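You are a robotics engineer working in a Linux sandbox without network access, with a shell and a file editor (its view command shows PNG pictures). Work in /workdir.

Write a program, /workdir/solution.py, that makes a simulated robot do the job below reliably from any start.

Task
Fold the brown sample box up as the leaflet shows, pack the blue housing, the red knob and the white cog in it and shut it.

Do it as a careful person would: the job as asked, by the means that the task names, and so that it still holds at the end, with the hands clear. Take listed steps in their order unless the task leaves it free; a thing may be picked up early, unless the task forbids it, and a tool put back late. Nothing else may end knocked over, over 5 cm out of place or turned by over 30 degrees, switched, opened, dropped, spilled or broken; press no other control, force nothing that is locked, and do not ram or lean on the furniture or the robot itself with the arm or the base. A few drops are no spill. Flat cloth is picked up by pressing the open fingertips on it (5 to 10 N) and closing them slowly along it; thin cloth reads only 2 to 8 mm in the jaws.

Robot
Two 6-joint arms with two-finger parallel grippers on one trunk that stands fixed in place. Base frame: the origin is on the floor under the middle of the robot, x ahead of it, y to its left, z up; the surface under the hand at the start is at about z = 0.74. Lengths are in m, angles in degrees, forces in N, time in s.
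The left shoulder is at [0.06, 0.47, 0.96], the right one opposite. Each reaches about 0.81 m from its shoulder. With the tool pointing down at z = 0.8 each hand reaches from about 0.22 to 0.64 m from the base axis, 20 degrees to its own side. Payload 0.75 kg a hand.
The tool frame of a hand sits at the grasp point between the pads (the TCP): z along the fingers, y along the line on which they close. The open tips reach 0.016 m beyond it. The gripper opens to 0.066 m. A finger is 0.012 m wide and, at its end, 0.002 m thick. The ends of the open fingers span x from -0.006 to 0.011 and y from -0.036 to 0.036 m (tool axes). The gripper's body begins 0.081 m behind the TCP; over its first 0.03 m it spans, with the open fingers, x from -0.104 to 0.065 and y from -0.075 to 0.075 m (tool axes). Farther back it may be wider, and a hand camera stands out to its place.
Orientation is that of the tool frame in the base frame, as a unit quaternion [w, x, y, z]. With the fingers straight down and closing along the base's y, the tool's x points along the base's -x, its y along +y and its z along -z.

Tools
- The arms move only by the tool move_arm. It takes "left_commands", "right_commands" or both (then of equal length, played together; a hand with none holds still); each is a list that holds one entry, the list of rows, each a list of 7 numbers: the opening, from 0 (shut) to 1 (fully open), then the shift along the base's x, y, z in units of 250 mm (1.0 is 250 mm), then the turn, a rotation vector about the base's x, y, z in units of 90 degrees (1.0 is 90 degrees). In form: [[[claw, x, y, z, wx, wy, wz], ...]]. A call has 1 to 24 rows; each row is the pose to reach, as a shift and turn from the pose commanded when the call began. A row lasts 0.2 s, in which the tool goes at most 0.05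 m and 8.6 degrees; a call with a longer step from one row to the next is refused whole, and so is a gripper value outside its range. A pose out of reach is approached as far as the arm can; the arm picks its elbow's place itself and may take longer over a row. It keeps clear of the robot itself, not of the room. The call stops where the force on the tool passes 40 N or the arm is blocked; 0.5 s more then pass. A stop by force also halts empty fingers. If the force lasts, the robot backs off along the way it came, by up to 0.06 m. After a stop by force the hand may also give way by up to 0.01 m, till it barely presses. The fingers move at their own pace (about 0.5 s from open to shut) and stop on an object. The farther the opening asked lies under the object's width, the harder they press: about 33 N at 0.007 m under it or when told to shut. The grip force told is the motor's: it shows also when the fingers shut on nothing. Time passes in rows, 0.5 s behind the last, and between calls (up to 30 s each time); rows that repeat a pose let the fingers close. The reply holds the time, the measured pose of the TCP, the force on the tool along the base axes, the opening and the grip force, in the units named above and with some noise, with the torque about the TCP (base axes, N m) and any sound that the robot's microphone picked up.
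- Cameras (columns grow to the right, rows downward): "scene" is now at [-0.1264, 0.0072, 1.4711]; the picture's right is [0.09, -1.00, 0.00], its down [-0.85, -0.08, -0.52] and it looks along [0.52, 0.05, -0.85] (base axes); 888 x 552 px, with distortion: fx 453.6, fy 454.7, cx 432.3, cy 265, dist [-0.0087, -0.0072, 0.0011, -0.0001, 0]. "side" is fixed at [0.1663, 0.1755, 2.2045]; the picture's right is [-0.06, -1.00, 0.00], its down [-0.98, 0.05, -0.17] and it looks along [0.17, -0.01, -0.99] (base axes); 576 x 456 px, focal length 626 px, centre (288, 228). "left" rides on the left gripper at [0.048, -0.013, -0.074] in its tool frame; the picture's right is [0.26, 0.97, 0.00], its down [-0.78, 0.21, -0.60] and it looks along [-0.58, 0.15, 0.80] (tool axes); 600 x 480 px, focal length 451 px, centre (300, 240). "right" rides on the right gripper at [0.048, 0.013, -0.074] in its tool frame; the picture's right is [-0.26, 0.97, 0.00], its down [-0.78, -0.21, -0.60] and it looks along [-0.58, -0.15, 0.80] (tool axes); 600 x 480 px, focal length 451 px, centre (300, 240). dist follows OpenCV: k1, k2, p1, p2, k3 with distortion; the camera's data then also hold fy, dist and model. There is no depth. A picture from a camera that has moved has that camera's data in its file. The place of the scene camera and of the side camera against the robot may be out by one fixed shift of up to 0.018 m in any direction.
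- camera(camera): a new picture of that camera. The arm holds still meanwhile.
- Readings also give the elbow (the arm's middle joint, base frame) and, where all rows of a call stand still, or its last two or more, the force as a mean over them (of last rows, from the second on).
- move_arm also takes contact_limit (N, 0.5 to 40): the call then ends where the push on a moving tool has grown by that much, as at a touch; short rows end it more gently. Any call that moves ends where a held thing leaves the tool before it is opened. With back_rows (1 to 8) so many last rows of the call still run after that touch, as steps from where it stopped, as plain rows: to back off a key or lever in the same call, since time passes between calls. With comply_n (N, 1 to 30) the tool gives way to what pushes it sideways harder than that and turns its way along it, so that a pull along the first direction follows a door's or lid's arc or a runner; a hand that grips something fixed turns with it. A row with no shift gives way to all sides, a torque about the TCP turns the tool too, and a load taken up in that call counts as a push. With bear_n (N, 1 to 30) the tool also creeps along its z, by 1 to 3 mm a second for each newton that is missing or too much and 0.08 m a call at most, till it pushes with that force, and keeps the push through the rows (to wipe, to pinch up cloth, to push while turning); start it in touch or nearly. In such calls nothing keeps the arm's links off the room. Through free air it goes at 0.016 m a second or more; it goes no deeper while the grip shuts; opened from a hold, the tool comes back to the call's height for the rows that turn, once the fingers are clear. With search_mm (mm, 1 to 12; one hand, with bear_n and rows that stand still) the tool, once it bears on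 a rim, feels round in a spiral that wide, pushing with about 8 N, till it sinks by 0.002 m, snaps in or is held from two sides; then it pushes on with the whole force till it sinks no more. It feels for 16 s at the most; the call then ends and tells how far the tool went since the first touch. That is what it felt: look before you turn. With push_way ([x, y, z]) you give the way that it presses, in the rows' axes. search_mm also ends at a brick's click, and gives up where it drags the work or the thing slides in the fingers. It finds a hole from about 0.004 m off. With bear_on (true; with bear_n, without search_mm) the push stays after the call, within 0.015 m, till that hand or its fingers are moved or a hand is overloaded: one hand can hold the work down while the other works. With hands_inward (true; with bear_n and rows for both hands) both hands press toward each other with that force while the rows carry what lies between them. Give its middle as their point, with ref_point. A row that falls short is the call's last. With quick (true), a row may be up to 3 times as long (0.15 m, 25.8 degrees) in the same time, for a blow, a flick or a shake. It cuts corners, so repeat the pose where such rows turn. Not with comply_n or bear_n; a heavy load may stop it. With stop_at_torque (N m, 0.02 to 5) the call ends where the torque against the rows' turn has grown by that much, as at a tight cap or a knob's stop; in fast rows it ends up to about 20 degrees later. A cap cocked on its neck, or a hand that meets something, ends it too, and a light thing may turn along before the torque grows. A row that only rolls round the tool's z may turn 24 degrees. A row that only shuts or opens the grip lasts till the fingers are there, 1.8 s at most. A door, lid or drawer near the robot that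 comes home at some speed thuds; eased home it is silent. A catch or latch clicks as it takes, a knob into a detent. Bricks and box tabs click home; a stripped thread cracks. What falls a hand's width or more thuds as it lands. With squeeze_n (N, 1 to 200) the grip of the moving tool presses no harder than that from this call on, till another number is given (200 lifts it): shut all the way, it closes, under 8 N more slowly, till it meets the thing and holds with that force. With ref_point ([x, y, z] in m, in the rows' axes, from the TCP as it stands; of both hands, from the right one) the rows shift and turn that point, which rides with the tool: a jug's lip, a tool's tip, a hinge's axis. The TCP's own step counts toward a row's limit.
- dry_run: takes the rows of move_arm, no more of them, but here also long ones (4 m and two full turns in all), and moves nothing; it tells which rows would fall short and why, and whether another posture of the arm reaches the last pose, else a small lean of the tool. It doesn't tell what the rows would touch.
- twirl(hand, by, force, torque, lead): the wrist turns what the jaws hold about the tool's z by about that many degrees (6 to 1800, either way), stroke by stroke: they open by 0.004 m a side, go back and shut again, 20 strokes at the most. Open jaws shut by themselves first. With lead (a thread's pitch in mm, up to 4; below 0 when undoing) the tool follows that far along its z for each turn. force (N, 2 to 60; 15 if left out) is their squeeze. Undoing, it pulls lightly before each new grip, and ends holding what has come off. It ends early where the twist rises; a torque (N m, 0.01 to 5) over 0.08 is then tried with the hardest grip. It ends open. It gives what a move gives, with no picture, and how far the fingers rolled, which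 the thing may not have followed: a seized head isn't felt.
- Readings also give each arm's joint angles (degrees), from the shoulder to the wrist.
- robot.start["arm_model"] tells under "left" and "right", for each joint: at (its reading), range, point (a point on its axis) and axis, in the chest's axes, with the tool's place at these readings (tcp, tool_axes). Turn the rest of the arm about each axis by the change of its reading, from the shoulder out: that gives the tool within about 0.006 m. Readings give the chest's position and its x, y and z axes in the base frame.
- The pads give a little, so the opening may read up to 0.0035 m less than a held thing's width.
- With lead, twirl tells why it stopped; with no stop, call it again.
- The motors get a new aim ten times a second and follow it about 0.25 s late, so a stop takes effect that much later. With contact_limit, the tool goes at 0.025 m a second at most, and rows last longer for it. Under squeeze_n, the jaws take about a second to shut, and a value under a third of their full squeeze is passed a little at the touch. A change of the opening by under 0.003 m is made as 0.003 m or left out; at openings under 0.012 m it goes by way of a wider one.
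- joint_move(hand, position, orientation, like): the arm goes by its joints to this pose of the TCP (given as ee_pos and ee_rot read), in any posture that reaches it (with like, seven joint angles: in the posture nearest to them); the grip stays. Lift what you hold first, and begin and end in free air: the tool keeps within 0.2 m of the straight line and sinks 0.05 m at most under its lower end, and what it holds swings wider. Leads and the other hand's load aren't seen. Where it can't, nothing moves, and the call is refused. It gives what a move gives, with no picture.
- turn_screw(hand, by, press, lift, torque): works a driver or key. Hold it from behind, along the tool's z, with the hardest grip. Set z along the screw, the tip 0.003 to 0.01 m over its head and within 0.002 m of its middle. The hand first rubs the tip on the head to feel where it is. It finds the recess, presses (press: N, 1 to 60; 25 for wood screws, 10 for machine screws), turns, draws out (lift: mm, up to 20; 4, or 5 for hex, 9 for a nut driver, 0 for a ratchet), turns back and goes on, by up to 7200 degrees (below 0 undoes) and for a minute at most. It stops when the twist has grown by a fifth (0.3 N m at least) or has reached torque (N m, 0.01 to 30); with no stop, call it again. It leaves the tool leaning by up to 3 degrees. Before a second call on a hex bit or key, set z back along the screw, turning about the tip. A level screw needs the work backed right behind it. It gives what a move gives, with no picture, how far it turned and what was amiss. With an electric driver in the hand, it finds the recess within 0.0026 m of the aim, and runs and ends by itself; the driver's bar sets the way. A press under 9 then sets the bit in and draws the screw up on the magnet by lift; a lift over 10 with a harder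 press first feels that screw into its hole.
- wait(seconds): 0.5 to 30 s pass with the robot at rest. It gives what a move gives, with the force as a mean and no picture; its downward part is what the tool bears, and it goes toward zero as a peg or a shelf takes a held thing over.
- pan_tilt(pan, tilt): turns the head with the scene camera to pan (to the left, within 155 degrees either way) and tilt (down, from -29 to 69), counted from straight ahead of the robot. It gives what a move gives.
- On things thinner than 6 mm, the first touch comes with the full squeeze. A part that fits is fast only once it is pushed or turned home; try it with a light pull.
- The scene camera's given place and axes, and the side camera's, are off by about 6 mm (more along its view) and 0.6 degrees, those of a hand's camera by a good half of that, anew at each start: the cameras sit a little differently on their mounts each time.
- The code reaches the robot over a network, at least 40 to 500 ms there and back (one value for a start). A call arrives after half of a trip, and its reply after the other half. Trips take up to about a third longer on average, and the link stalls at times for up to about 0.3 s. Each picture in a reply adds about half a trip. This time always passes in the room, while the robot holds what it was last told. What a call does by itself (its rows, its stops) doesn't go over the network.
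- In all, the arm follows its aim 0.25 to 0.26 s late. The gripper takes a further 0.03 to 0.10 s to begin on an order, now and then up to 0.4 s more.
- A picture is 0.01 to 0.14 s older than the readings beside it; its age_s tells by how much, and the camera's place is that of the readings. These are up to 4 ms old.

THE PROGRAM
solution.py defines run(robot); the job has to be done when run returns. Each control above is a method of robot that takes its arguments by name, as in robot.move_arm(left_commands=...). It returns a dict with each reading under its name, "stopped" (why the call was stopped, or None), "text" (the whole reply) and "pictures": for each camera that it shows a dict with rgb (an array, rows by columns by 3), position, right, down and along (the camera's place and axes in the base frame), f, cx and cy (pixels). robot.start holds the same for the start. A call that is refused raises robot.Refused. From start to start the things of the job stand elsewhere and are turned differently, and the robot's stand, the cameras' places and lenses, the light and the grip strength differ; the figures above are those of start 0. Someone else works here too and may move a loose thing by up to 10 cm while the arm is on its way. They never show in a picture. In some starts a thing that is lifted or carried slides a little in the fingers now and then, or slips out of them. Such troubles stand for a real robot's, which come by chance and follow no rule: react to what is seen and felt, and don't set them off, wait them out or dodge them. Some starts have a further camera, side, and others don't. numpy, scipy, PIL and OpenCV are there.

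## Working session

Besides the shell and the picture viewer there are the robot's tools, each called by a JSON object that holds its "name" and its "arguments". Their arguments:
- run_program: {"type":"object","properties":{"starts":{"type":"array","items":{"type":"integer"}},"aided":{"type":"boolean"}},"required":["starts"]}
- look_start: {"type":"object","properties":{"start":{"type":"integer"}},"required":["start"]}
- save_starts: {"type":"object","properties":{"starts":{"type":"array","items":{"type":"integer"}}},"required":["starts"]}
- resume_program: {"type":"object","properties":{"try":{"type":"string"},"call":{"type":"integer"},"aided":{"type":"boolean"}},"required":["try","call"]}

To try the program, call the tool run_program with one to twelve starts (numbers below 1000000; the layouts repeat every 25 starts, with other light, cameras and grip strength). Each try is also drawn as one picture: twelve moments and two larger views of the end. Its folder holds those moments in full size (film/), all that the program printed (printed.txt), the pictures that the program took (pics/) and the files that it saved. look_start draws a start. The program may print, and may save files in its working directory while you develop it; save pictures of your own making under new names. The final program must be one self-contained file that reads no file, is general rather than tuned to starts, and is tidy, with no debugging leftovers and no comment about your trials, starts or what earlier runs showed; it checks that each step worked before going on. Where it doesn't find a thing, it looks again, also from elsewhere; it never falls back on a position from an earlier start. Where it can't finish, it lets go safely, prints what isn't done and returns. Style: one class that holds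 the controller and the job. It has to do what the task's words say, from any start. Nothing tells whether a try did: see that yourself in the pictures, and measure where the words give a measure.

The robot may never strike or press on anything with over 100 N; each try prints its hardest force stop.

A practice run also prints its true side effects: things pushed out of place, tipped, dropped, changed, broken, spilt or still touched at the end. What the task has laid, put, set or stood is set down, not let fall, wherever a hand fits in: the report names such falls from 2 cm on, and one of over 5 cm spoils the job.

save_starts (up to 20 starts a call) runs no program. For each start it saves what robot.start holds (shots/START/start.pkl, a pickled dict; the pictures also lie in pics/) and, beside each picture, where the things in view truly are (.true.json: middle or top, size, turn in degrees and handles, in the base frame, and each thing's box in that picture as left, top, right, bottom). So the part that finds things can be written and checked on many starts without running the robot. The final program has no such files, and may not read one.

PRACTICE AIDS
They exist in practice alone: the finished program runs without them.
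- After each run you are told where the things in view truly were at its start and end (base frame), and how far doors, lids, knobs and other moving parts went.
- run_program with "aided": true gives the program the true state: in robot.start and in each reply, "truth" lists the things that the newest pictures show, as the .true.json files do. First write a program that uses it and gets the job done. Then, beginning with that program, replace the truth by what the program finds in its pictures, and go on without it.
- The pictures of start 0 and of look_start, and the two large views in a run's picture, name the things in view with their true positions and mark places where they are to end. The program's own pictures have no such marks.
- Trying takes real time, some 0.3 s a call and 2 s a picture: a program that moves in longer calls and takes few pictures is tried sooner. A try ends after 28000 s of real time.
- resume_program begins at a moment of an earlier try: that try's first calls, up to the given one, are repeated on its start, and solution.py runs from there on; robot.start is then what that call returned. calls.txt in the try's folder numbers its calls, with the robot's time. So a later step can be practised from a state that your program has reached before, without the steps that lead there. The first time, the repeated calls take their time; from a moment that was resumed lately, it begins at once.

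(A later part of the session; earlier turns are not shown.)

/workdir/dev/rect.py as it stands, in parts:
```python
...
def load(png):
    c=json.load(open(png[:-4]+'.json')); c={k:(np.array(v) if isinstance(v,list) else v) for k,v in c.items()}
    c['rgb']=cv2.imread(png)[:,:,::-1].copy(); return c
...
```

```bash
cd /workdir; cut -c1-230 runs/063_start0/notes.txt; echo; cut -c1-230 runs/063_start3/notes.txt
```

```text
   item housing scene [ 3. 12.] [0.4  0.53 0.75]
   item knob scene [ 2. 17.] [ 0.35 -0.31  0.75]
   item cog scene [ 3. 16.] [ 0.51 -0.24  0.75]
[6] survey @430,12,21 err 3,15,0.1  w0.04
   item housing scene [ 7. 10.] [0.4  0.53 0.75]
   item knob scene [ 5. 15.] [ 0.35 -0.31  0.75]
   item cog scene [ 6. 14.] [ 0.51 -0.24  0.75]
[13] survey @430,12,21 err 6,12,0.0  w0.04
    namespace(front=np.float64(0.20321319043188657), right=np.float64(-0.5059999999999998), left=np.float64(0.6)) (array([ 0.63, -0.02,  0.74]), array([-0.98,  0.22,  0.  ]), np.float64(0.21685391176137253))
== 1 [13] prepared
[34] prised l:e-13,-0,-10 F22,2,-10 w66 r:e2,-2,2 F-2,0,22 w0 rs=14 @425,2,28 
   item housing scene [ 9. 10.] [0.4  0.53 0.75]
   item knob scene [ 5. 14.] [ 0.35 -0.31  0.75]
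   item cog scene [ 6. 13.] [ 0.51 -0.24  0.75]
[40] survey rs=0 @425,2,28 err 7,12,-0.5  w0.04
   item housing scene [ 9. 10.] [0.4  0.53 0.75]
   item knob scene [ 5. 14.] [ 0.35 -0.31  0.75]
   item cog scene [ 6. 13.] [ 0.51 -0.24  0.75]
[41] survey @425,2,28 err 7,12,-0.5  w0.04
   STOP move_arm stopped in row 1 (left hand): the arm was blocked (hand on something outside); the command
[62] TROUBLE the left hand was stopped: stopped in row 1 (left hand): the arm was blocked (ha[('fold_flap', 1478), ('lift', 1473), ('prise', 1046)] l:e0,0,0 F2,-0,-1 w66 r:e0,0,0 F-1,-2,3 w0 @424,-1,30 
   item housing scene [10.  9.] [0.4  0.53 0.75]
   item knob scene [ 5. 13.] [ 0.35 -0.31  0.75]
   item cog scene [ 5. 12.] [ 0.51 -0.24  0.75]
[71] survey @424,-1,30 err 7,11,-0.5  w0.05
   STOP move_arm stopped in row 6 (left hand): the arm was blocked (hand on something outside); the command
[91] TROUBLE the left hand was stopped: stopped in row 6 (left hand): the arm was blocked (ha[('fold_flap', 1478), ('lift', 1473), ('prise', 1044)] l:e0,0,0 F4,-2,0 w66 r:e0,0,0 F-3,-4,4 w0 @422,-4,32 
   item housing scene [10.  8.] [0.4  0.53 0.75]
   item knob scene [ 2. 13.] [ 0.35 -0.31  0.75]
[100] survey @422,-4,32 err 6,10,-0.7  w0.05
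   STOP move_arm stopped in row 6 (left hand): the arm was blocked (hand on something outside); the command
[120] TROUBLE the left hand was stopped: stopped in row 6 (left hand): the arm was blocked (ha[('fold_flap', 1478), ('lift', 1473), ('prise', 1044)] l:e0,0,0 F-3,2,1 w66 r:e0,0,0 F-4,-4,4 w0 @421,-9,34 
   item housing scene [10.  8.] [0.4  0.53 0.75]
   item knob scene [ 2. 12.] [ 0.35 -0.31  0.75]
[129] survey @421,-9,34 err 5,10,-0.2  w0.05

   item housing scene [ 16. -13.] [0.46 0.44 0.75]
   item knob scene [23. -7.] [ 0.35 -0.31  0.75]
   item cog scene [22. -7.] [ 0.43 -0.3   0.75]
[6] survey @305,-75,-33 err 21,-7,0.5  w0.06
   item housing scene [  3. -13.] [0.46 0.44 0.75]
[13] survey @305,-75,-33 err 6,-6,0.3  w0.03
    namespace(front=np.float64(0.20515201371270736), right=np.float64(-0.5799999999999998), left=np.float64(0.6)) (array([0.6 , 0.09, 0.74]), array([-1.  , -0.09,  0.  ]), np.float64(0.22386597832236477))
== 1 [13] prepared
[29] prised l:e9,0,6 F-15,15,-3 w66 r:e-0,-1,-0 F4,-5,23 w0 ls=35 @306,-76,-33 
[35] survey ls=12 @306,-76,-33 err 5,-5,-0.7  w0.01
   STOP move_arm stopped in row 13 (left hand): the force on the tool passed its limit at 40 N (the reading
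[49] TROUBLE the left hand was stopped: stopped in row 13 (left hand): the force on the tool [('w', 1651), ('fold_flap', 1479), ('sweep', 1064)] l:e0,0,0 F3,-2,-1 w66 r:e0,0,0 F0,-0,3 w0 ls=30 @312,-89,-41 
[59] survey ls=15 @315,-90,-41 err 4,-4,-0.5 lfe-13 w0.01
[67] floor -0 r:e-1,-1,-0 F-0,-0,13 w66 @315,-90,-41 
[69] gripped r:e-2,-2,-1 F7,3,-0 w32 @315,-90,-41 
[74] set down r:e-0,-1,-1 F2,1,9 w32 @315,-90,-41 
[78] survey @315,-90,-41 err 4,-4,-0.5 lfe-13 w0.01
   STOP move_arm stopped in row 12 (left hand): the force on the tool passed its limit at 40 N (the reading
[94] TROUBLE the left hand was stopped: stopped in row 12 (left hand): the force on the tool [('w', 1651), ('fold_flap', 1479), ('sweep', 1064)] l:e0,0,0 F5,-7,-3 w66 r:e0,0,0 F-1,-2,3 w0 ls=28 @318,-105,-48 
[104] survey ls=15 @318,-105,-48 err 4,-3,-0.2 lfe-13 w0.01
    reach_edge left side=1 alon=65 lean=-25 ramp=-14 tilt=0 cost=4.44 | right turn=60 lean=25 roll=0 base u=-30 v=-60 cost=0.971
   STOP move_arm stopped in row 16 (left hand): the force on the tool passed its limit at 40 N (the reading
[123] TROUBLE the left hand was stopped: stopped in row 16 (left hand): the force on the tool [('w', 1651), ('fold_flap', 1479), ('sweep', 1064)] l:e0,0,0 F5,-3,-3 w66 r:e0,0,0 F-4,-2,2 w0 ls=35 @319,-133,-63 
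[132] survey ls=16 @320,-133,-63 err 4,-2,-0.9 lfe-12 w0.01
    reach_edge left side=-1 alon=30 lean=-8 ramp=-14 tilt=0 cost=16.6 | right turn=40 lean=45 roll=45 base u=30 v=-40 cost=1.61
   STOP move_arm stopped in row 9 (left hand): the force on the tool passed its limit at 40 N (the readings
[151] TROUBLE the left hand was stopped: stopped in row 9 (left hand): the force on the tool p[('w', 1651), ('fold_flap', 1479), ('sweep', 1064)] l:e0,0,0 F11,-17,-7 w66 r:e0,0,0 F-3,-3,3 w0 ls=23 @321,-137,-65 
[161] survey ls=17 @321,-138,-65 err 4,-2,-0.6 lfe-12 w0.01
```

```bash
cd /workdir && cut -c1-210 runs/063_start2/notes.txt
```

```text
[6] survey @385,42,155 err 3,-7,0.4  w0.01
[13] survey @385,42,155 err 6,-5,0.5  w0.03
    namespace(front=np.float64(0.24600000000000014), right=np.float64(-0.5779999999999998), left=np.float64(0.6)) (array([0.67, 0.01, 0.74]), array([-0.99,  0.16,  0.  ]), np.float64(0.2205066932950835))
== 1 [13] prepared
[34] prised l:e-1,-3,4 F-5,2,23 w0 r:e-4,-1,1 F22,-1,-5 w66 ls=30 @385,43,154 
[40] survey ls=10 @385,43,154 err 6,-3,1.0  w0.03
[59] peak l:e0,-1,6 F1,1,23 w0 r:e7,-3,4 F5,-1,16 w66 ls=142 lfe=-13 lbe=-13 @385,43,154 
   item cog scene [12. -3.] [ 0.48 -0.19  0.75]
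[66] survey ls=86 lfe=-12 lbe=-12 @385,43,154 err 7,-3,0.9  w0.04
== 2 [66] fold the left side
[75] floor 2 r:e0,1,2 F-6,-4,16 w66 @385,43,154 
[77] gripped r:e-1,-0,-0 F9,6,-1 w40 @385,43,154 
   STOP move_arm stopped in row 5 (right hand): the held thing left the tool; the commanded pose is now the
[78] TROUBLE the right hand was stopped: stopped in row 5 (right hand): the held thing left t[('make_room', 1452), ('transfer', 1389), ('carry', 1406)] r:e0,0,0 F-5,-2,1 w0 @385,43,154 
   item cog scene [13. -3.] [ 0.47 -0.21  0.75]
[83] survey @385,43,154 err 7,-3,0.9  w0.03
[92] floor 1 r:e-0,-2,1 F0,-0,18 w66 @385,43,154 
[94] gripped r:e-4,-4,-1 F3,2,1 w39 @385,43,154 
[98] set down r:e-2,-1,-1 F-2,0,9 w39 @385,43,154 
   item cog scene [16. -4.] [ 0.39 -0.42  0.75]
[102] survey @385,43,154 err 7,-3,0.9  w0.04
    slide_box right alon=40 side=1 lean=-40 shar=0.7 cost=3.27
   item cog scene [16. -4.] [ 0.39 -0.42  0.75]
[115] survey ls=83 @398,78,171 err 6,-3,1.0  w0.02
   item cog scene [16. -3.] [ 0.39 -0.42  0.75]
[127] survey @401,84,179 err 7,-3,0.5  w0.01
[148] prised l:e-1,-0,5 F3,2,28 w0 r:e60,-21,14 F1,9,-3 w64 rs=6 @402,84,179 
   item cog scene [13. -2.] [ 0.39 -0.42  0.75]
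[154] survey @402,84,179 err 5,-2,0.4  w0.02
[174] peak l:e5,0,7 F0,2,23 w0 r:e-8,5,2 F-16,-16,17 w66 rs=144 rfe=-18 rbe=-18 @403,84,179 
   item cog scene [12. -2.] [ 0.39 -0.42  0.75]
[181] survey rs=86 rfe=-13 rbe=-13 @403,84,179 err 6,-2,0.8  w0.01
== 3 [181] fold the right side
[194] survey @360,7,-177 err 6,0,-0.1  w0.01
[210] clamped l:e-1,-1,4 F9,-6,1 w2 r:e-0,-0,0 F-1,-2,12 w0 lfe=-13 @360,7,-177 
   STOP move_arm stopped in row 8 (left hand): the force on the tool passed its limit at 40 N (the readings
[212] TROUBLE the left hand was stopped: stopped in row 8 (left hand): the force on the tool p[('achieve', 1545), ('w', 1651), ('fold_ear', 1113)] l:e0,0,0 F10,-10,4 w3 r:e0,0,0 F-3,-3,1 w0 lfe=136 @360,7,-177 
[221] survey ls=72 lfe=69 @361,7,-177 err 6,-0,-0.0 ls+11 w0.02
[233] look l:e-1,1,-1 F15,-14,-3 w35 r:e-0,0,0 F3,1,15 w0 @361,7,-177 err 9,-1,-0.4 ls+11 w0.09
[237] clamped l:e5,4,-3 F-1,3,3 w2 r:e2,-1,0 F3,1,14 w0 @363,5,-178 
[238] peak l:e-1,8,-9 F-3,9,7 w5 r:e12,-8,0 F4,-3,15 w0 ls=82 lfe=134 @383,-11,-166 
[246] survey ls=86 lfe=78 @383,-11,-166 err 7,0,0.1  w0.01
== 4 [246] fold the left front ear
[255] floor -0 r:e-0,-2,-0 F-17,-6,14 w66 @383,-11,-166 
[257] gripped r:e1,-1,5 F6,3,0 w32 @383,-11,-166 
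[260] set down r:e0,-0,4 F-4,-0,19 w32 @383,-11,-166 
[264] survey @383,-11,-166 err 8,0,0.1  w0.01
[277] survey rs=84 @357,0,-179 err 7,1,-0.4  w0.01
    w left side=-1 lean=-10 cost=4.09 | right turn=40 lean=45 roll=0 base u=0 v=0 cost=0.527
[293] clamped l:e0,0,1 F6,-10,-0 w2 r:e-2,0,0 F0,-1,14 w0 @357,0,-179 
[294] TROUBLE the left hand was stopped: out of reach[('achieve', 1545), ('w', 1651), ('fold_ear', 1113)] l:e0,0,0 F-6,14,16 w3 r:e0,0,0 F-1,-1,14 w0 rs=87 rfe=135 @357,0,-179 
[304] survey rs=73 rfe=73 @357,0,-179 err 8,0,-0.5 rs+11 w0.01
[318] clamped l:e-1,-1,-0 F-4,5,2 w3 r:e0,-1,1 F-3,-1,15 w0 rfe=71 @357,0,-179 
[319] peak l:e8,8,-4 F-1,7,-3 w3 r:e-3,3,2 F1,2,15 w0 rs=84 rfe=144 @356,6,177 t1 
[327] survey rs=86 rfe=84 @355,4,179 err 8,0,-0.5  w0.01
== 5 [327] fold the right front ear
[341] clamped l:e-0,-1,0 F-3,4,16 w0 r:e-0,1,-1 F1,-1,3 w2 ls=84 lbe=-14 @355,4,179 
[343] peak l:e0,-1,0 F1,1,17 w0 r:e-1,-7,2 F-20,-30,14 w3 lbe=144 @354,4,178 
[351] survey ls=86 lbe=85 @355,4,178 err 8,0,0.4 lbe+12 w0.01
== 6 [351] fold the left back ear
    w right side=1 lean=0 cost=4.42 | left turn=-40 lean=35 roll=0 base u=0 v=-30 cost=0.654
[367] clamped l:e-0,-1,0 F2,-2,14 w0 r:e0,0,-1 F-1,-4,5 w2 rs=85 @355,4,178 
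[368] TROUBLE the right hand was stopped: out of reach[('achieve', 1545), ('w', 1651), ('fold_ear', 1113)] l:e0,0,0 F1,-2,13 w0 r:e0,0,0 F-5,-11,2 w2 rs=91 rbe=140 @355,4,178 
[378] survey rs=79 rbe=78 @350,15,178 err 8,0,-0.4 lbe+12 rs+6 w0.02
== 7 [378] fold the right back ear
[391] survey rs=84 @356,3,-180 err 8,-0,0.2 lbe+12 w0.01
[412] prised l:e-6,-19,9 F0,2,-5 w66 r:e0,-0,-2 F6,4,13 w0 wt=11 @355,2,-180 
[418] survey @355,2,-180 err 8,1,0.4 wt-9 iw+8 lbe+12 w0.01
[436] peak l:e-1,-0,-1 F-8,8,2 w66 r:e-2,-4,-2 F7,8,11 w0 fw=86 wt=23 iw=7 ls=80 lfe=89 rfe=89 @355,2,-180 
[443] survey fw=47 wt=13 iw=3 lfe=78 rfe=85 @355,2,-180 err 7,1,0.3 wt-10 iw+6 ls+4 lbe+12 w0.02
[456] look l:e1,0,0 F-7,3,4 w13 r:e-0,-2,-0 F-0,-0,12 w0 @355,2,-180 err 6,0,-0.0 wt-10 iw+6 ls+4 lbe+12 w0.08
[461] roll l:e3,-7,19 F-11,13,23 w42 r:e-0,-2,-0 F0,0,12 w0 fw=91 iw=101 lfe=91 rfe=92 @355,2,-180 
[462] pinch l:e3,-3,26 F-5,7,21 w26 r:e-0,-2,-0 F1,-1,11 w0 wt=16 iw=106 ls=82 @355,2,-180 
[463] pinch l:e4,-2,29 F-6,8,25 w20 r:e-0,-2,-0 F-1,-1,11 w0 iw=108 @355,2,-180 
[464] pinch l:e5,-3,27 F-5,9,24 w18 r:e0,-2,-0 F-0,-1,13 w0 wt=19 iw=112 @355,2,-180 
   STOP move_arm stopped in row 3 (left hand): the force on the tool passed its limit at 40 N (the readings
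[465] TROUBLE the left hand was stopped: stopped in row 3 (left hand): the force on the tool p[('fold_front', 1483), ('roll_front', 1158), ('go', 693)] l:e0,0,0 F4,-4,5 w17 r:e0,0,0 F-3,-3,3 w0 wt=24 ls=84 @356
[474] survey fw=51 wt=15 iw=64 ls=82 lfe=81 rfe=85 @357,1,-180 err 7,2,0.2 fw-4 wt+47 iw-39 lfe-6 lbe+12 w0.01
[490] roll l:e4,-8,13 F-7,9,16 w41 r:e0,-1,-0 F2,3,10 w0 fw=91 wt=19 iw=104 lfe=92 rfe=92 @357,1,-180 
[491] pinch l:e4,-4,20 F3,-2,12 w26 r:e0,-1,-0 F1,0,11 w0 iw=111 @357,1,-180 
[492] pinch l:e5,-3,24 F-2,4,18 w18 r:e0,-1,-0 F1,0,10 w0 wt=24 iw=114 ls=84 @357,1,-180 
[493] pinch l:e5,-4,25 F-3,6,20 w15 r:e0,-1,-0 F-0,1,10 w0 wt=27 iw=117 @357,1,-180 
   STOP move_arm stopped in row 3 (left hand): the force on the tool passed its limit at 40 N (the readings
[494] TROUBLE the left hand was stopped: stopped in row 3 (left hand): the force on the tool p[('fold_front', 1483), ('roll_front', 1158), ('go', 693)] l:e0,0,0 F6,-5,4 w14 r:e0,0,0 F-4,-2,1 w0 wt=31 rs=86 @357
[503] survey fw=51 wt=15 iw=68 ls=83 lfe=82 rfe=85 @360,0,-180 err 8,1,0.1 fw-5 wt+29 iw-18 lfe-6 lbe+12 w0.01
[520] roll l:e-1,-3,-3 F-7,8,1 w45 r:e-2,-0,1 F2,3,9 w0 fw=84 wt=8 iw=97 lfe=97 rfe=89 @359,1,-179 t1 
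[521] pinch l:e-1,0,-2 F11,-15,-8 w45 r:e-3,-0,0 F4,4,8 w0 fw=77 wt=12 lfe=87 @358,1,-179 
[522] pinch l:e-1,-1,2 F7,-10,-2 w45 r:e-3,-0,0 F3,3,9 w0 fw=72 rfe=87 @358,1,-179 
[523] pinch l:e-1,-1,2 F7,-9,-1 w45 r:e-3,-1,0 F3,3,9 w0 fw=67 lfe=86 @358,1,-179 
[524] pinch l:e-1,-1,2 F-11,11,8 w45 r:e-3,-1,0 F3,4,9 w0 fw=70 wt=14 ls=85 lfe=90 @359,1,-179 
[525] pinch l:e-1,-3,2 F-8,9,6 w45 r:e-3,-0,0 F3,4,9 w0 fw=74 lfe=94 rfe=92 @359,1,-179 
   STOP move_arm stopped in row 3 (left hand): the force on the tool passed its limit at 40 N (the readings
[528] TROUBLE the left hand was stopped: stopped in row 3 (left hand): the force on the tool p[('withdraw', 1072), ('park', 789), ('travel', 782)] l:e0,0,0 F-5,4,-1 w26 r:e0,0,0 F4,4,-7 w0 fw=48 wt=12 iw=67 lfe
[537] survey @357,6,-178 err 8,1,0.2 wt+33 iw-24 lfe-7 lbe+13 w0.01
```

```bash
cd /workdir && cat dev/raw.py dev/lg.py; ls -la --time-style=full-iso runs/063*/notes.txt runs/063*/film.png; sed -n '60,63p' runs/063_start0/calls.txt | cut -c1-400
```

```text
import numpy as np
SH={'left front ear':'lfe','right front ear':'rfe','left back ear':'lbe','right back ear':'rbe','left side':'ls','right side':'rs','front wall':'fw','wall top':'wt','inner wall':'iw','back wall':'bw','lid':'lid','left lid wing':'lw','right lid wing':'rw','lid flap':'fl'}
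class Raw:
    def __init__(s,robot): s.r=robot; s.last={}
    def show(s,tag,r,h):
        ang={SH[t['name'][17:]]:t['now'] for t in r.get('truth') or [] if 'now' in t}
        ch=' '.join(f'{k}={v:.0f}' for k,v in ang.items() if abs(v-s.last.get(k,0))>1); s.last.update({k:v for k,v in ang.items() if abs(v-s.last.get(k,0))>1})
        snd=[l[:80] for l in r['text'].split('\n') if any(k in l for k in('click','thud','sound','crack'))]
        print(tag,np.round(np.array(r[h+'_ee_pos'])*1e3).astype(int).tolist(),np.round(r[h+'_force']).astype(int).tolist(),f"w{r[h+'_gripper_width']*1e3:.0f} g{r[h+'_finger_force']:.0f}",ch,(r['stopped'] or '')[:70],*snd)
    def m(s,h,w,d=(0,0,0),t=(0,0,0),n=2,hold=2,**k):
        rows=[[w/66,*(np.array(d)/250*a).tolist(),*(np.array(t)/90*a).tolist()] for a in list(np.arange(1,n+1)/n)+[1]*hold]
        r=s.r.move_arm(**{h+'_commands':[rows]},**k); s.show(f'{h[0]} {w} {d}',r,h); return r
import sys,pickle,glob,numpy as np
from scipy.spatial.transform import Rotation as Ro
d=glob.glob(f'/workdir/runs/{sys.argv[1]}*')[0]; L=pickle.load(open(d+'/log.pkl','rb')); a,b=int(sys.argv[2]),int(sys.argv[3]); h=sys.argv[4]
SH={'left front ear':'lfe','right front ear':'rfe','left back ear':'lbe','right back ear':'rbe','left side':'ls','right side':'rs','front wall':'fw','wall top':'wt','inner wall':'iw','back wall':'bw','lid':'lid','left lid wing':'lw','right lid wing':'rw','lid flap':'fl'}
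last={}
for l in L:
    if not a<=l['call']<=b: continue
    T=l['T']; ang={SH[n[17:]]:t['now'] for n,t in T.items() if 'now' in t}; ch=' '.join(f'{k}={v:.1f}' for k,v in ang.items() if abs(v-last.get(k,0))>.6); last.update({k:v for k,v in ang.items() if abs(v-last.get(k,0))>.6}); B=T['brown sample box']
    s=f"{l['call']} "
    if h+'_ee_pos' in l: s+=f"{np.round(np.array(l[h+'_ee_pos'])*1e3,1).tolist()} F{np.round(l[h+'_force']).astype(int).tolist()} w{l[h+'_gripper_width']*1e3:.1f} g{l[h+'_finger_force']:.0f}"
    else: s+=' '.join(l['cams'])
    print(s,ch,f"@{B['centre'][0]*1e3:.0f},{B['centre'][1]*1e3:.0f},{B['yaw']:.0f}",B['tilt'] or '')
-rw-r--r-- 1 agent agent 1293750 1970-01-01 00:00:00.000000000 +0000 runs/063_start0/film.png
-rw-r--r-- 1 agent agent    2474 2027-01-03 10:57:51.543925997 +0000 runs/063_start0/notes.txt
-rw-r--r-- 1 agent agent 1303441 1970-01-01 00:00:00.000000000 +0000 runs/063_start2/film.png
-rw-r--r-- 1 agent agent    7603 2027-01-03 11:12:27.087957997 +0000 runs/063_start2/notes.txt
-rw-r--r-- 1 agent agent 1183785 1970-01-01 00:00:00.000000000 +0000 runs/063_start3/film.png
-rw-r--r-- 1 agent agent    2618 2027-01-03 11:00:16.551931297 +0000 runs/063_start3/notes.txt
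60 98.0 s move_arm
61 99.8 s move_arm
62 100.5 s move_arm
63 101.7 s move_arm
```

View /workdir/runs/063_start0/film.png

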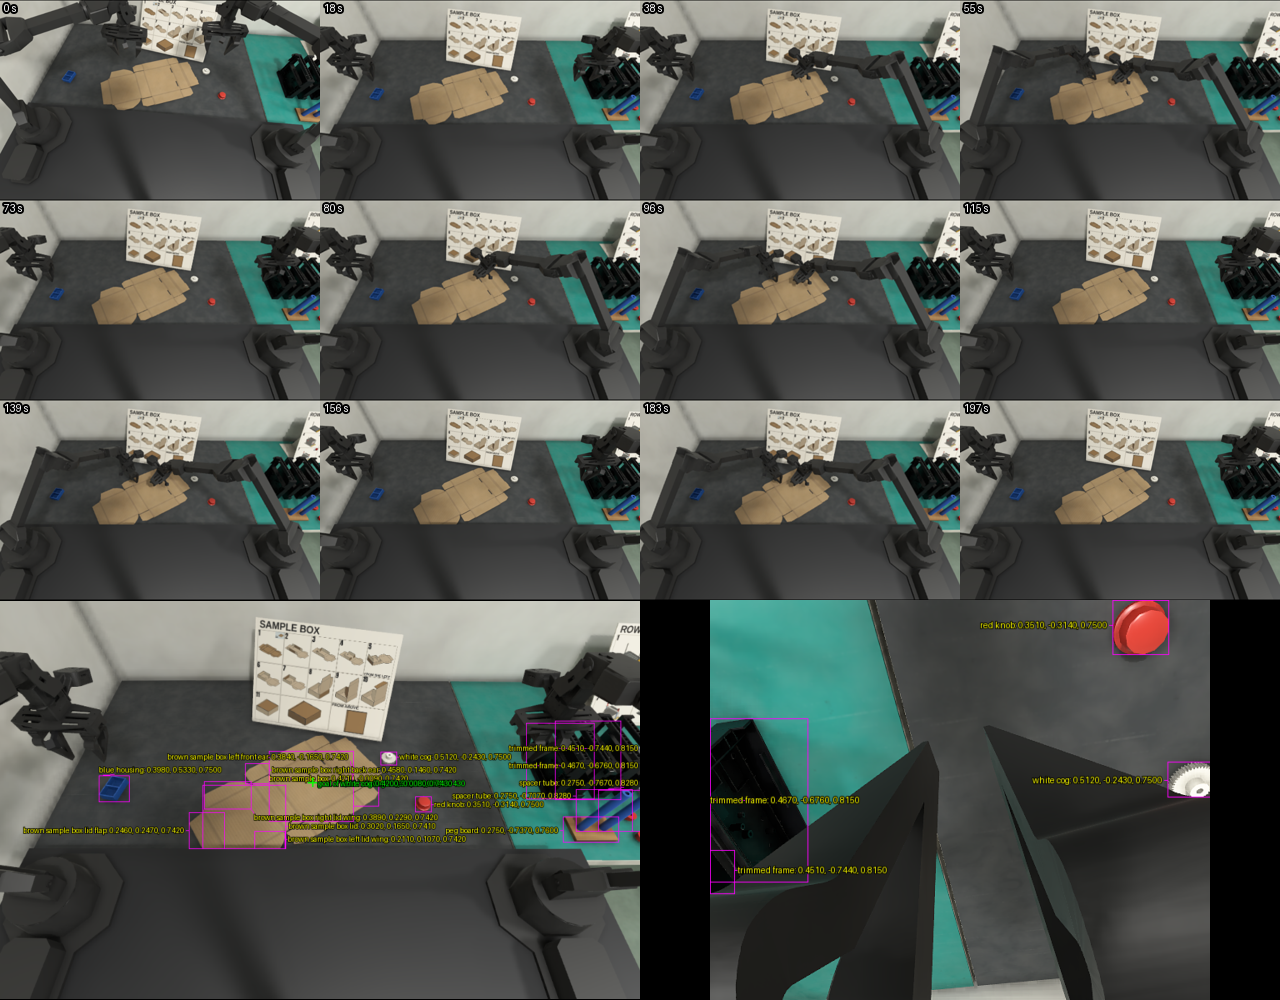

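```bash
cd /workdir && cat > dev/tx.py <<'E'
import sys,pickle,glob
d=glob.glob(f'/workdir/runs/{sys.argv[1]}*')[0]; L=pickle.load(open(d+'/log.pkl','rb'))
for l in L:
    if str(l['call']) in sys.argv[2:]:
        print(l['call'],' | '.join(t for t in l['text'].split('\n') if not any(t.startswith(k) for k in('chest','head','truth','time','left_m','right_m','left_el','right_el','left_ee_rot','right_ee_rot','left_fi','right_fi','left_g','right_g')))[:700])
E
python3 dev/tx.py 063_start0 61 62; python3 dev/tx.py 063_start2 212 294 368 343;  python3 dev/tx.py 063_start3 48 49
```

```text
61 left_ee_pos: [0.4967, 0.1101, 0.7695] | left_force: [12.0, 11.9, 1.9] | left_joint angles: [32.3, 52.2, 0.0, 66.1, 25.0, 57.1, -37.7] | right_ee_pos: [0.486, -0.0314, 0.7618] | right_force: [-7.1, -3.7, 23.5] | right_joint angles: [46.0, 51.7, 0.0, 69.6, -0.8, 34.3, -1.0] | left joints allow a turn about the tool's z of: [130.0, -210.0]
62 left_ee_pos: [0.4969, 0.1105, 0.7695] | left_force: [1.7, -0.5, -1.4] | left_joint angles: [32.2, 52.3, 0.0, 66.0, 25.0, 57.3, -37.8] | right_ee_pos: [0.4859, -0.0314, 0.7623] | right_force: [-1.0, -1.7, 3.3] | right_joint angles: [46.0, 51.6, 0.0, 69.5, -0.9, 34.5, -1.0] | left joints allow a turn about the tool's z of: [130.0, -210.0] | stops so far: 1 | stopped in row 1 (left hand): the arm was blocked (hand on something outside); the commanded pose is now the measured one
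212 left_ee_pos: [0.4322, 0.0781, 0.7768] | left_force: [10.0, -9.7, 3.8] | left_joint angles: [45.9, 51.0, 0.0, 64.0, 1.6, 65.7, 99.6] | right_ee_pos: [0.3533, 0.0022, 0.7583] | right_force: [-2.9, -2.8, 0.8] | right_joint angles: [46.5, 46.7, 0.0, 90.8, 72.1, 36.1, -115.3] | left joints allow a turn about the tool's z of: [270.0, -70.0] | stops so far: 1, the hardest at 40 N | stopped in row 8 (left hand): the force on the tool passed its limit at 40 N (the readings are from after the stop); the commanded pose is now the measured one
294 left_ee_pos: [0.2955, 0.0617, 0.7745] | left_force: [-5.8, 13.7, 15.9] | left_joint angles: [57.2, 35.6, 0.0, 95.6, 9.7, 42.7, -170.2] | left hand out of reach, approached as far as the arm can: row 24 (row 24: joint 6 at its end (1 is at the shoulder); short by 0.003 m and 8.0 degrees) | right_ee_pos: [0.3481, -0.0027, 0.758] | right_force: [-0.8, -1.4, 13.5] | right_joint angles: [46.5, 45.9, 0.0, 92.7, 73.6, 35.9, -117.2] | left joints allow a turn about the tool's z of: [0.0, -350.0] | stops so far: 1, the hardest at 40 N
343 left_ee_pos: [0.3694, 0.0391, 0.7718] | left_force: [0.8, 1.0, 16.5] | left_joint angles: [43.8, 40.6, 0.0, 96.7, 62.9, 32.8, -95.1] | right_ee_pos: [0.4278, -0.0489, 0.7739] | right_force: [-20.3, -29.6, 14.4] | right_joint angles: [50.8, 55.2, 0.0, 56.2, -5.8, 68.9, 108.6] | right joints allow a turn about the tool's z of: [60.0, -290.0] | stops so far: 1, the hardest at 40 N
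368 left_ee_pos: [0.3695, 0.0391, 0.7718] | left_force: [1.0, -1.9, 12.8] | left_joint angles: [43.7, 40.7, 0.0, 96.4, 62.4, 33.3, -95.6] | right_ee_pos: [0.2873, -0.0443, 0.7715] | right_force: [-5.2, -10.6, 2.3] | right_joint angles: [60.9, 42.0, 0.0, 83.1, 3.0, 57.2, -174.6] | right hand out of reach, approached as far as the arm can: row 23 (row 23: joint 6 at its end (1 is at the shoulder); short by 0.003 m and 6.0 degrees) | right joints allow a turn about the tool's z of: [350.0, 0.0] | stops so far: 1, the hardest at 40 N
48 left_ee_pos: [0.2523, 0.0476, 0.7629] | left_force: [-6.1, 8.2, 4.7] | left_joint angles: [56.8, 34.4, 0.0, 105.8, 41.7, 32.1, 68.4] | right_ee_pos: [0.2652, -0.0936, 0.7617] | right_force: [-1.1, -2.4, 17.2] | right_joint angles: [50.8, 31.9, 0.0, 111.5, 44.3, 34.3, -105.2] | left joints allow a turn about the tool's z of: [240.0, -100.0]
49 left_ee_pos: [0.2803, 0.0359, 0.7764] | left_force: [3.3, -2.5, -1.4] | left_joint angles: [53.8, 40.1, 0.0, 89.5, 30.4, 51.3, 78.5] | right_ee_pos: [0.2687, -0.0988, 0.7619] | right_force: [0.1, -0.5, 2.9] | right_joint angles: [50.0, 31.7, 0.0, 111.9, 44.1, 34.5, -105.1] | left joints allow a turn about the tool's z of: [250.0, -90.0] | stops so far: 1, the hardest at 40 N | stopped in row 13 (left hand): the force on the tool passed its limit at 40 N (the readings are from after the stop); the commanded pose is now the measured one
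```

```bash
cd /workdir; wc -l src/*.py; cat src/a_head.py; cat build.py
```

```text
  271 src/a_head.py
  316 src/b_image.py
  207 src/c_motion.py
  132 src/d_see.py
   87 src/dev.py
  495 src/e_skill.py
  154 src/f_job.py
 1662 total
"""Folds the sample box, packs the housing, the knob and the cog, and shuts the lid."""
import re
from functools import partial
from itertools import product
from types import SimpleNamespace

import cv2
import numpy as np
from scipy.ndimage import map_coordinates
from scipy.spatial.transform import Rotation

HANDS = ('left', 'right')
OTHER = {'left': 'right', 'right': 'left'}
RAD, MM = np.pi / 180, 0.001
UP, NONE = np.array([0, 0, 1.0]), np.zeros(3)
TABLE = 0.74
CARD = 0.003
OPEN = 0.066
TIP = 0.016
DECK = (0.17, 0.83)
STATIONS = {'side': (0.39, -0.08, 0.165), 'front': (0.365, 0, 0.11), 'wings': (0.39, -0.14, 0.148), 'lid': (0.38, -0.03, 0.11)}


def discs(*levels):
    """Points round a turned part, from (diameter, height over its middle) in mm."""
    angles = np.arange(16) * np.pi / 8
    return np.array([(d / 2 * np.cos(a), d / 2 * np.sin(a), z) for d, z in levels for a in angles]) * MM


ITEMS = {'housing': SimpleNamespace(width=0.044, radius=0.04, grip=0.004, place=(0, 32),
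                                    shape=np.array(list(product((-33, 33), (-22, 22), (-10, 10)))) * MM),
         'knob': SimpleNamespace(width=0.032, radius=0.021, grip=0.007, place=(42, -27),
                                 shape=discs((40, -10), (40, -6), (30, 10))),
         'cog': SimpleNamespace(width=0.041, radius=0.021, grip=0.002, place=(-42, -27),
                                shape=discs((41, -10), (41, 0), (16, 10)))}


# ---------------------------------------------------------------- geometry

def unit(v):
    return np.asarray(v, float) / np.linalg.norm(v)


def wrap(a):
    return (a + np.pi) % (2 * np.pi) - np.pi


def rot(v):
    return cv2.Rodrigues(np.asarray(v, float))[0]


def rotvec(R):
    return Rotation.from_matrix(R).as_rotvec()


def rot_z(a):
    c, s = np.cos(a), np.sin(a)
    return np.array([[c, -s, 0], [s, c, 0], [0, 0, 1]])


def rot_y(a):
    c, s = np.cos(a), np.sin(a)
    return np.array([[c, 0, s], [0, 1, 0], [-s, 0, c]])


def frame(z, y):
    """Tool axes with the fingers along z, closing as nearly along y as can be."""
    z = unit(z)
    y = unit(y - z * (y @ z))
    return np.column_stack([np.cross(y, z), y, z])


def aim(heading, lean, roll=0):
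    """Tool axes that point down, leaning towards a heading (all in degrees)."""
    return rot_z(heading * RAD) @ rot_y(np.pi - lean * RAD) @ rot_z(roll * RAD)


def across(out, axis, side, lean, tilt):
    """Tool axes with the jaws across a crease, leaning along it and tilted about it."""
    return rot(axis * tilt * RAD) @ frame(axis * np.tan(lean * RAD) - UP, out * side)


def tip_at(point, R, y=0.0):
    """The TCP that puts the lowest corner of the fingertip at tool y on a point."""
    x = np.interp(R[2, 0], [-0.05, 0.05], [0.0063, -0.0042])
    return point - R @ np.array([x, y, TIP])


def between(stages, parts):
    stages = np.array(stages, float)
    return [a + (b - a) * i / parts for a, b in zip(stages, stages[1:]) for i in range(parts)] + [stages[-1]]


def over(x):
    return np.maximum(x, 0) ** 2


# ---------------------------------------------------------------- the arms

UPPER, FORE, HAND, BEND = 0.30594, 0.3, 0.2, np.arctan2(0.06, 0.3)
STIFFNESS = np.array([80, 265, 250, 72, 140, 10.4])
STICTION = np.array([0.07, 0.32, 0.22, 0.17, 0.22, 0.18]) * RAD
DRAG = np.array([0, 0.78, 0.81, 0, 0, 0]) * RAD
SAG = np.array([0, 1.64, 1.78, 8.3, 4.7, 0]) * RAD
BODY = np.array([(x, y, -92, 14) for x in (-13, 13) for y in range(-63, 64, 21)]
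                + [(54, 13, -80, 13), (-85, 0, -120, 32), (-45, 0, -115, 20)]
                + [(0, 0, -130, 30), (0, 0, -165, 30), (0, 0, -200, 36)]) * MM
FINGER = np.array([(1, 2, 9, 6), (2, 5, -5, 8), (3, 9, -25, 12), (6, 12, -48, 15), (14, 13, -68, 20)]) * MM


def forward(arm, q, jacobian=False):
    H = rot_z(q[0])
    F = H @ rot_y(q[1] + q[2])
    G = F @ rot_z(q[3])
    R = G @ rot_y(q[4]) @ rot_z(q[5])
    elbow = arm.shoulder + UPPER * H @ rot_y(q[1] + BEND)[:, 2]
    wrist = elbow + FORE * F[:, 2]
    p = wrist + HAND * R[:, 2]
    if not jacobian:
        return p, R
    axes = np.array([UP, H[:, 1], H[:, 1], F[:, 2], G[:, 1], R[:, 2]])
    points = np.array([arm.shoulder, arm.shoulder, elbow, wrist, wrist, wrist])
    return np.vstack([np.cross(axes, p - points).T, axes.T])


def inverse(arm, p, R):
    w = p - HAND * R[:, 2] - arm.shoulder
    span = min(np.linalg.norm(w), UPPER + FORE - 1e-4)
    b = np.arccos((span ** 2 - UPPER ** 2 - FORE ** 2) / (2 * UPPER * FORE))
    q0 = np.arctan2(w[1], w[0])
    q1 = np.arctan2(np.hypot(*w[:2]), w[2]) - np.arctan2(FORE * np.sin(b), UPPER + FORE * np.cos(b)) - BEND
    M = (rot_z(q0) @ rot_y(q1 + b + BEND)).T @ R
    return np.array([q0, q1, b + BEND, np.arctan2(M[1, 2], M[0, 2]), np.arccos(np.clip(M[2, 2], -1, 1)),
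                     np.arctan2(M[2, 1], -M[2, 0])])


def strain(arm, p, R):
    """How awkward a pose is for an arm: under 1 is comfortable, over 3 is out of the question."""
    q = inverse(arm, p, R) / RAD
    span = np.linalg.norm(p - HAND * R[:, 2] - arm.shoulder)
    excess = [(span - 0.53) / 0.035, (0.24 - span) / 0.04, (q[1] - 52) / 9, (abs(q[3]) - 110) / 30,
              (32 - q[4]) / 10, (q[4] - 108) / 9, (abs(q[5]) - 135) / 20]
    return over(np.array(excess)).sum() + abs(q[5]) / 900


def hand_balls(arm, p, R, width):
    """Balls (x, y, z, radius) that cover a hand and its forearm; the first four are its fingertips."""
    fingers = np.stack([FINGER + [0, width / 2, 0, 0]] * 2, 1) * [[1, 1, 1, 1], [1, -1, 1, 1]]
    balls = np.vstack([fingers.reshape(-1, 4), BODY * [1, arm.sign, 1, 1]])
    balls[:, :3] = balls[:, :3] @ R.T + p
    q = inverse(arm, p, R)
    back = -(rot_z(q[0]) @ rot_y(q[1] + q[2]))[:, 2]
    wrist = p - HAND * R[:, 2]
    return np.vstack([balls, [[*(wrist + back * d), r] for d, r in ((.05, .04), (.1, .04), (.16, .03), (.22, .03))]])


def ball_gap(a, b):
    if not len(b):
        return np.full(len(a), 1.0)
    return (np.linalg.norm(a[:, None, :3] - b[None, :, :3], axis=2) - a[:, None, 3] - b[None, :, 3]).min(1)


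# ---------------------------------------------------------------- the blank

def rectangle(u0, u1, v0, v1):
    return [(u0, v0), (u1, v0), (u1, v1), (u0, v1)]


def blank_panels():
    """name: (parent, outline, a point of the crease, its axis), flat, in mm; v runs towards the lid."""
    panels = {
        'base': (None, rectangle(-91.5, 91.5, -81.6, 81.6), None, None),
        'front wall': ('base', rectangle(-91.5, 91.5, -134.8, -81.6), (0, -81.6), (-1, 0)),
        'wall top': ('front wall', rectangle(-89, 89, -141.6, -134.8), (0, -134.8), (-1, 0)),
        'inner wall': ('wall top', [(85.5, -191), (88.5, -141.6), (-88.5, -141.6), (-85.5, -191)], (0, -141.6), (-1, 0)),
        'back wall': ('base', rectangle(-90, 90, 81.6, 134.5), (0, 81.6), (1, 0)),
        'lid': ('back wall', rectangle(-87, 87, 134.5, 287.5), (0, 134.5), (1, 0)),
        'lid flap': ('lid', [(82, 287.5), (70, 331), (-70, 331), (-82, 287.5)], (0, 287.5), (1, 0))}
    ear = [(93, 78.2), (143, 78.2), (143, 118), (133, 137), (93, 137)]
    wing = [(87, 139), (98, 143), (110, 153), (122, 170), (132, 189), (132, 262), (87, 279)]
    for name, s in (('left ', -1), ('right ', 1)):
        def mirrored(outline, t=1):
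            return [(u * s, v * t) for u, v in outline][::s * t]
        panels[name + 'side'] = ('base', mirrored(rectangle(91.5, 144.5, -78.2, 78.2)), (91.5 * s, 0), (0, -s))
        panels[name + 'front ear'] = (name + 'side', mirrored(ear, -1), (0, -78.2), (-1, 0))
        panels[name + 'back ear'] = (name + 'side', mirrored(ear), (0, 78.2), (1, 0))
        panels[name + 'lid wing'] = ('lid', mirrored(wing), (87 * s, 0), (0, -s))
    return panels


def edge_lines(outline):
    """Outward normals and offsets of a convex outline, padded to seven."""
    d = np.roll(outline, -1, 0) - outline
    normals = np.c_[d[:, 1], -d[:, 0]] / np.linalg.norm(d, axis=1)[:, None]
    return np.resize(np.c_[normals, (outline * normals).sum(1)], (7, 3))


PANELS = blank_panels()
NAMES = list(PANELS)
INDEX = {name: i for i, name in enumerate(NAMES)}
OUTLINES = [np.array(PANELS[name][1]) * MM for name in NAMES]
LINES = np.array([edge_lines(outline) for outline in OUTLINES])
FRONT = ('front wall', 'wall top', 'inner wall')
SIDES, WINGS = ('left side', 'right side'), ('left lid wing', 'right lid wing')
EARS = ('left front ear', 'right front ear', 'left back ear', 'right back ear')
LOCKED = dict(zip(FRONT + SIDES + EARS[:2], (90, 82, 98, 89.5, 89.5, 90, 90)))
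SIDE = SimpleNamespace(length=53, spots=(-30, 30, -50, 50, -65, 65), hold=('base', (-30, -10, 10, 30), range(-60, 61, 20)))
WING = SimpleNamespace(length=45, spots=(235, 250, 215, 200), hold=('lid', (-30, -10, 10, 30), range(150, 271, 24)))
FLAPS = {'left side': SIDE, 'right side': SIDE, 'left lid wing': WING, 'right lid wing': WING,
         'inner wall': SimpleNamespace(length=49.4, spots=(0, 15, -15), hold=('base', (-30, 0, 30), (-20, 10, 35, 55))),
         'lid flap': SimpleNamespace(length=43.5, spots=(0, 25, -25, 45, -45),
                                     hold=('lid', (-45, -20, 0, 20, 45), (150, 170, 190, 210)))}
POSE, ANGLES, SHAPE = slice(0, 3), slice(3, 17), slice(0, 17)
JOINTS = {'left': slice(17, 23), 'right': slice(23, 29)}
HEAD = slice(29, 35)


def slot(name):
    """Where the state holds the angle of a panel's crease."""
    return 2 + INDEX[name]


def bent(x, angles):
    """A copy of the state with some creases at other angles (degrees)."""
    x = x.copy()
    for name, angle in angles.items():
        x[slot(name)] = angle * RAD
    return x


def set_angle(peak):
    """The angle to which a crease springs back from a fold (degrees)."""
    return max(0.65 * (min(peak, 150) - 12), 0)


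def panel_frames(x):
    """For each panel the turn and the shift that take its flat coordinates to the base frame."""
    turns, shifts = [rot_z(x[2])], [np.array([x[0], x[1], TABLE + CARD / 2])]
    for name in NAMES[1:]:
        parent, _, point, axis = PANELS[name]
        R, t = turns[INDEX[parent]], shifts[INDEX[parent]]
        fold, c = rot(np.array([*axis, 0]) * x[slot(name)]), np.array([*point, 0]) * MM
        turns.append(R @ fold)
        shifts.append(t + R @ (c - fold @ c))
    return np.array(turns), np.array(shifts)


def on_panel(x, name, u, v, z=0.0):
    """Where a point of a panel (flat coordinates, mm) is."""
    turns, shifts = panel_frames(x)
    return turns[INDEX[name]] @ np.array([u, v, z]) * MM + shifts[INDEX[name]]


def crease(x, name, along):
    """A point of a panel's crease, the way from there to its edge, its outer normal and the crease's axis."""
    _, _, point, axis = PANELS[name]
    turns, shifts = panel_frames(x)
    R, axis = turns[INDEX[name]], np.array([*axis, 0.0])
    c = (np.array([*point, 0]) + np.abs(axis) * along) * MM
    return R @ c + shifts[INDEX[name]], R @ np.cross(UP, axis), -R[:, 2], R @ axis


def flat_depth(xy):
    """How far points (panels x points x 2) lie outside each panel's outline."""
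    return (np.einsum('pnk,pek->pne', xy, LINES[:, :, :2]) - LINES[:, None, :, 2]).max(2)


def card_gap(frames, balls):
    local = np.einsum('pnj,pjk->pnk', balls[None, :, :3] - frames[1][:, None], frames[0])
    distance = np.hypot(np.maximum(flat_depth(local[..., :2]), 0), local[..., 2])
    return distance.min(0) - CARD / 2 - balls[:, 3]
import sys,base64,glob,pickle,re,os
"""build.py final | TO [run FROM]   (run like 063_start4; steps are numbered, 1=prepared ... 16=shut)"""
src=''.join(open(f).read() for f in sorted(glob.glob('src/[a-f]_*.py')))
if sys.argv[1]=='final':
    open('solution.py','w').write(''.join(l for l in src.splitlines(True) if not re.search(r'self\.(note|mark)\(|# dev',l))); sys.exit()
state=None
if len(sys.argv)>3:
    f=glob.glob(f'runs/{sys.argv[2]}*/state_{sys.argv[3]}.pkl')[0]; raw=open(f,'rb').read(); state=base64.b64encode(raw).decode()
    print(f,'call',pickle.loads(raw)['calls'])
open('solution.py','w').write(src+open('src/dev.py').read()+f'\nSTATE={state!r}\nVERBOSE={bool(os.environ.get("V"))}\nTO={sys.argv[1]}\nTRIES={os.environ.get("TRIES",4)}\n')
```

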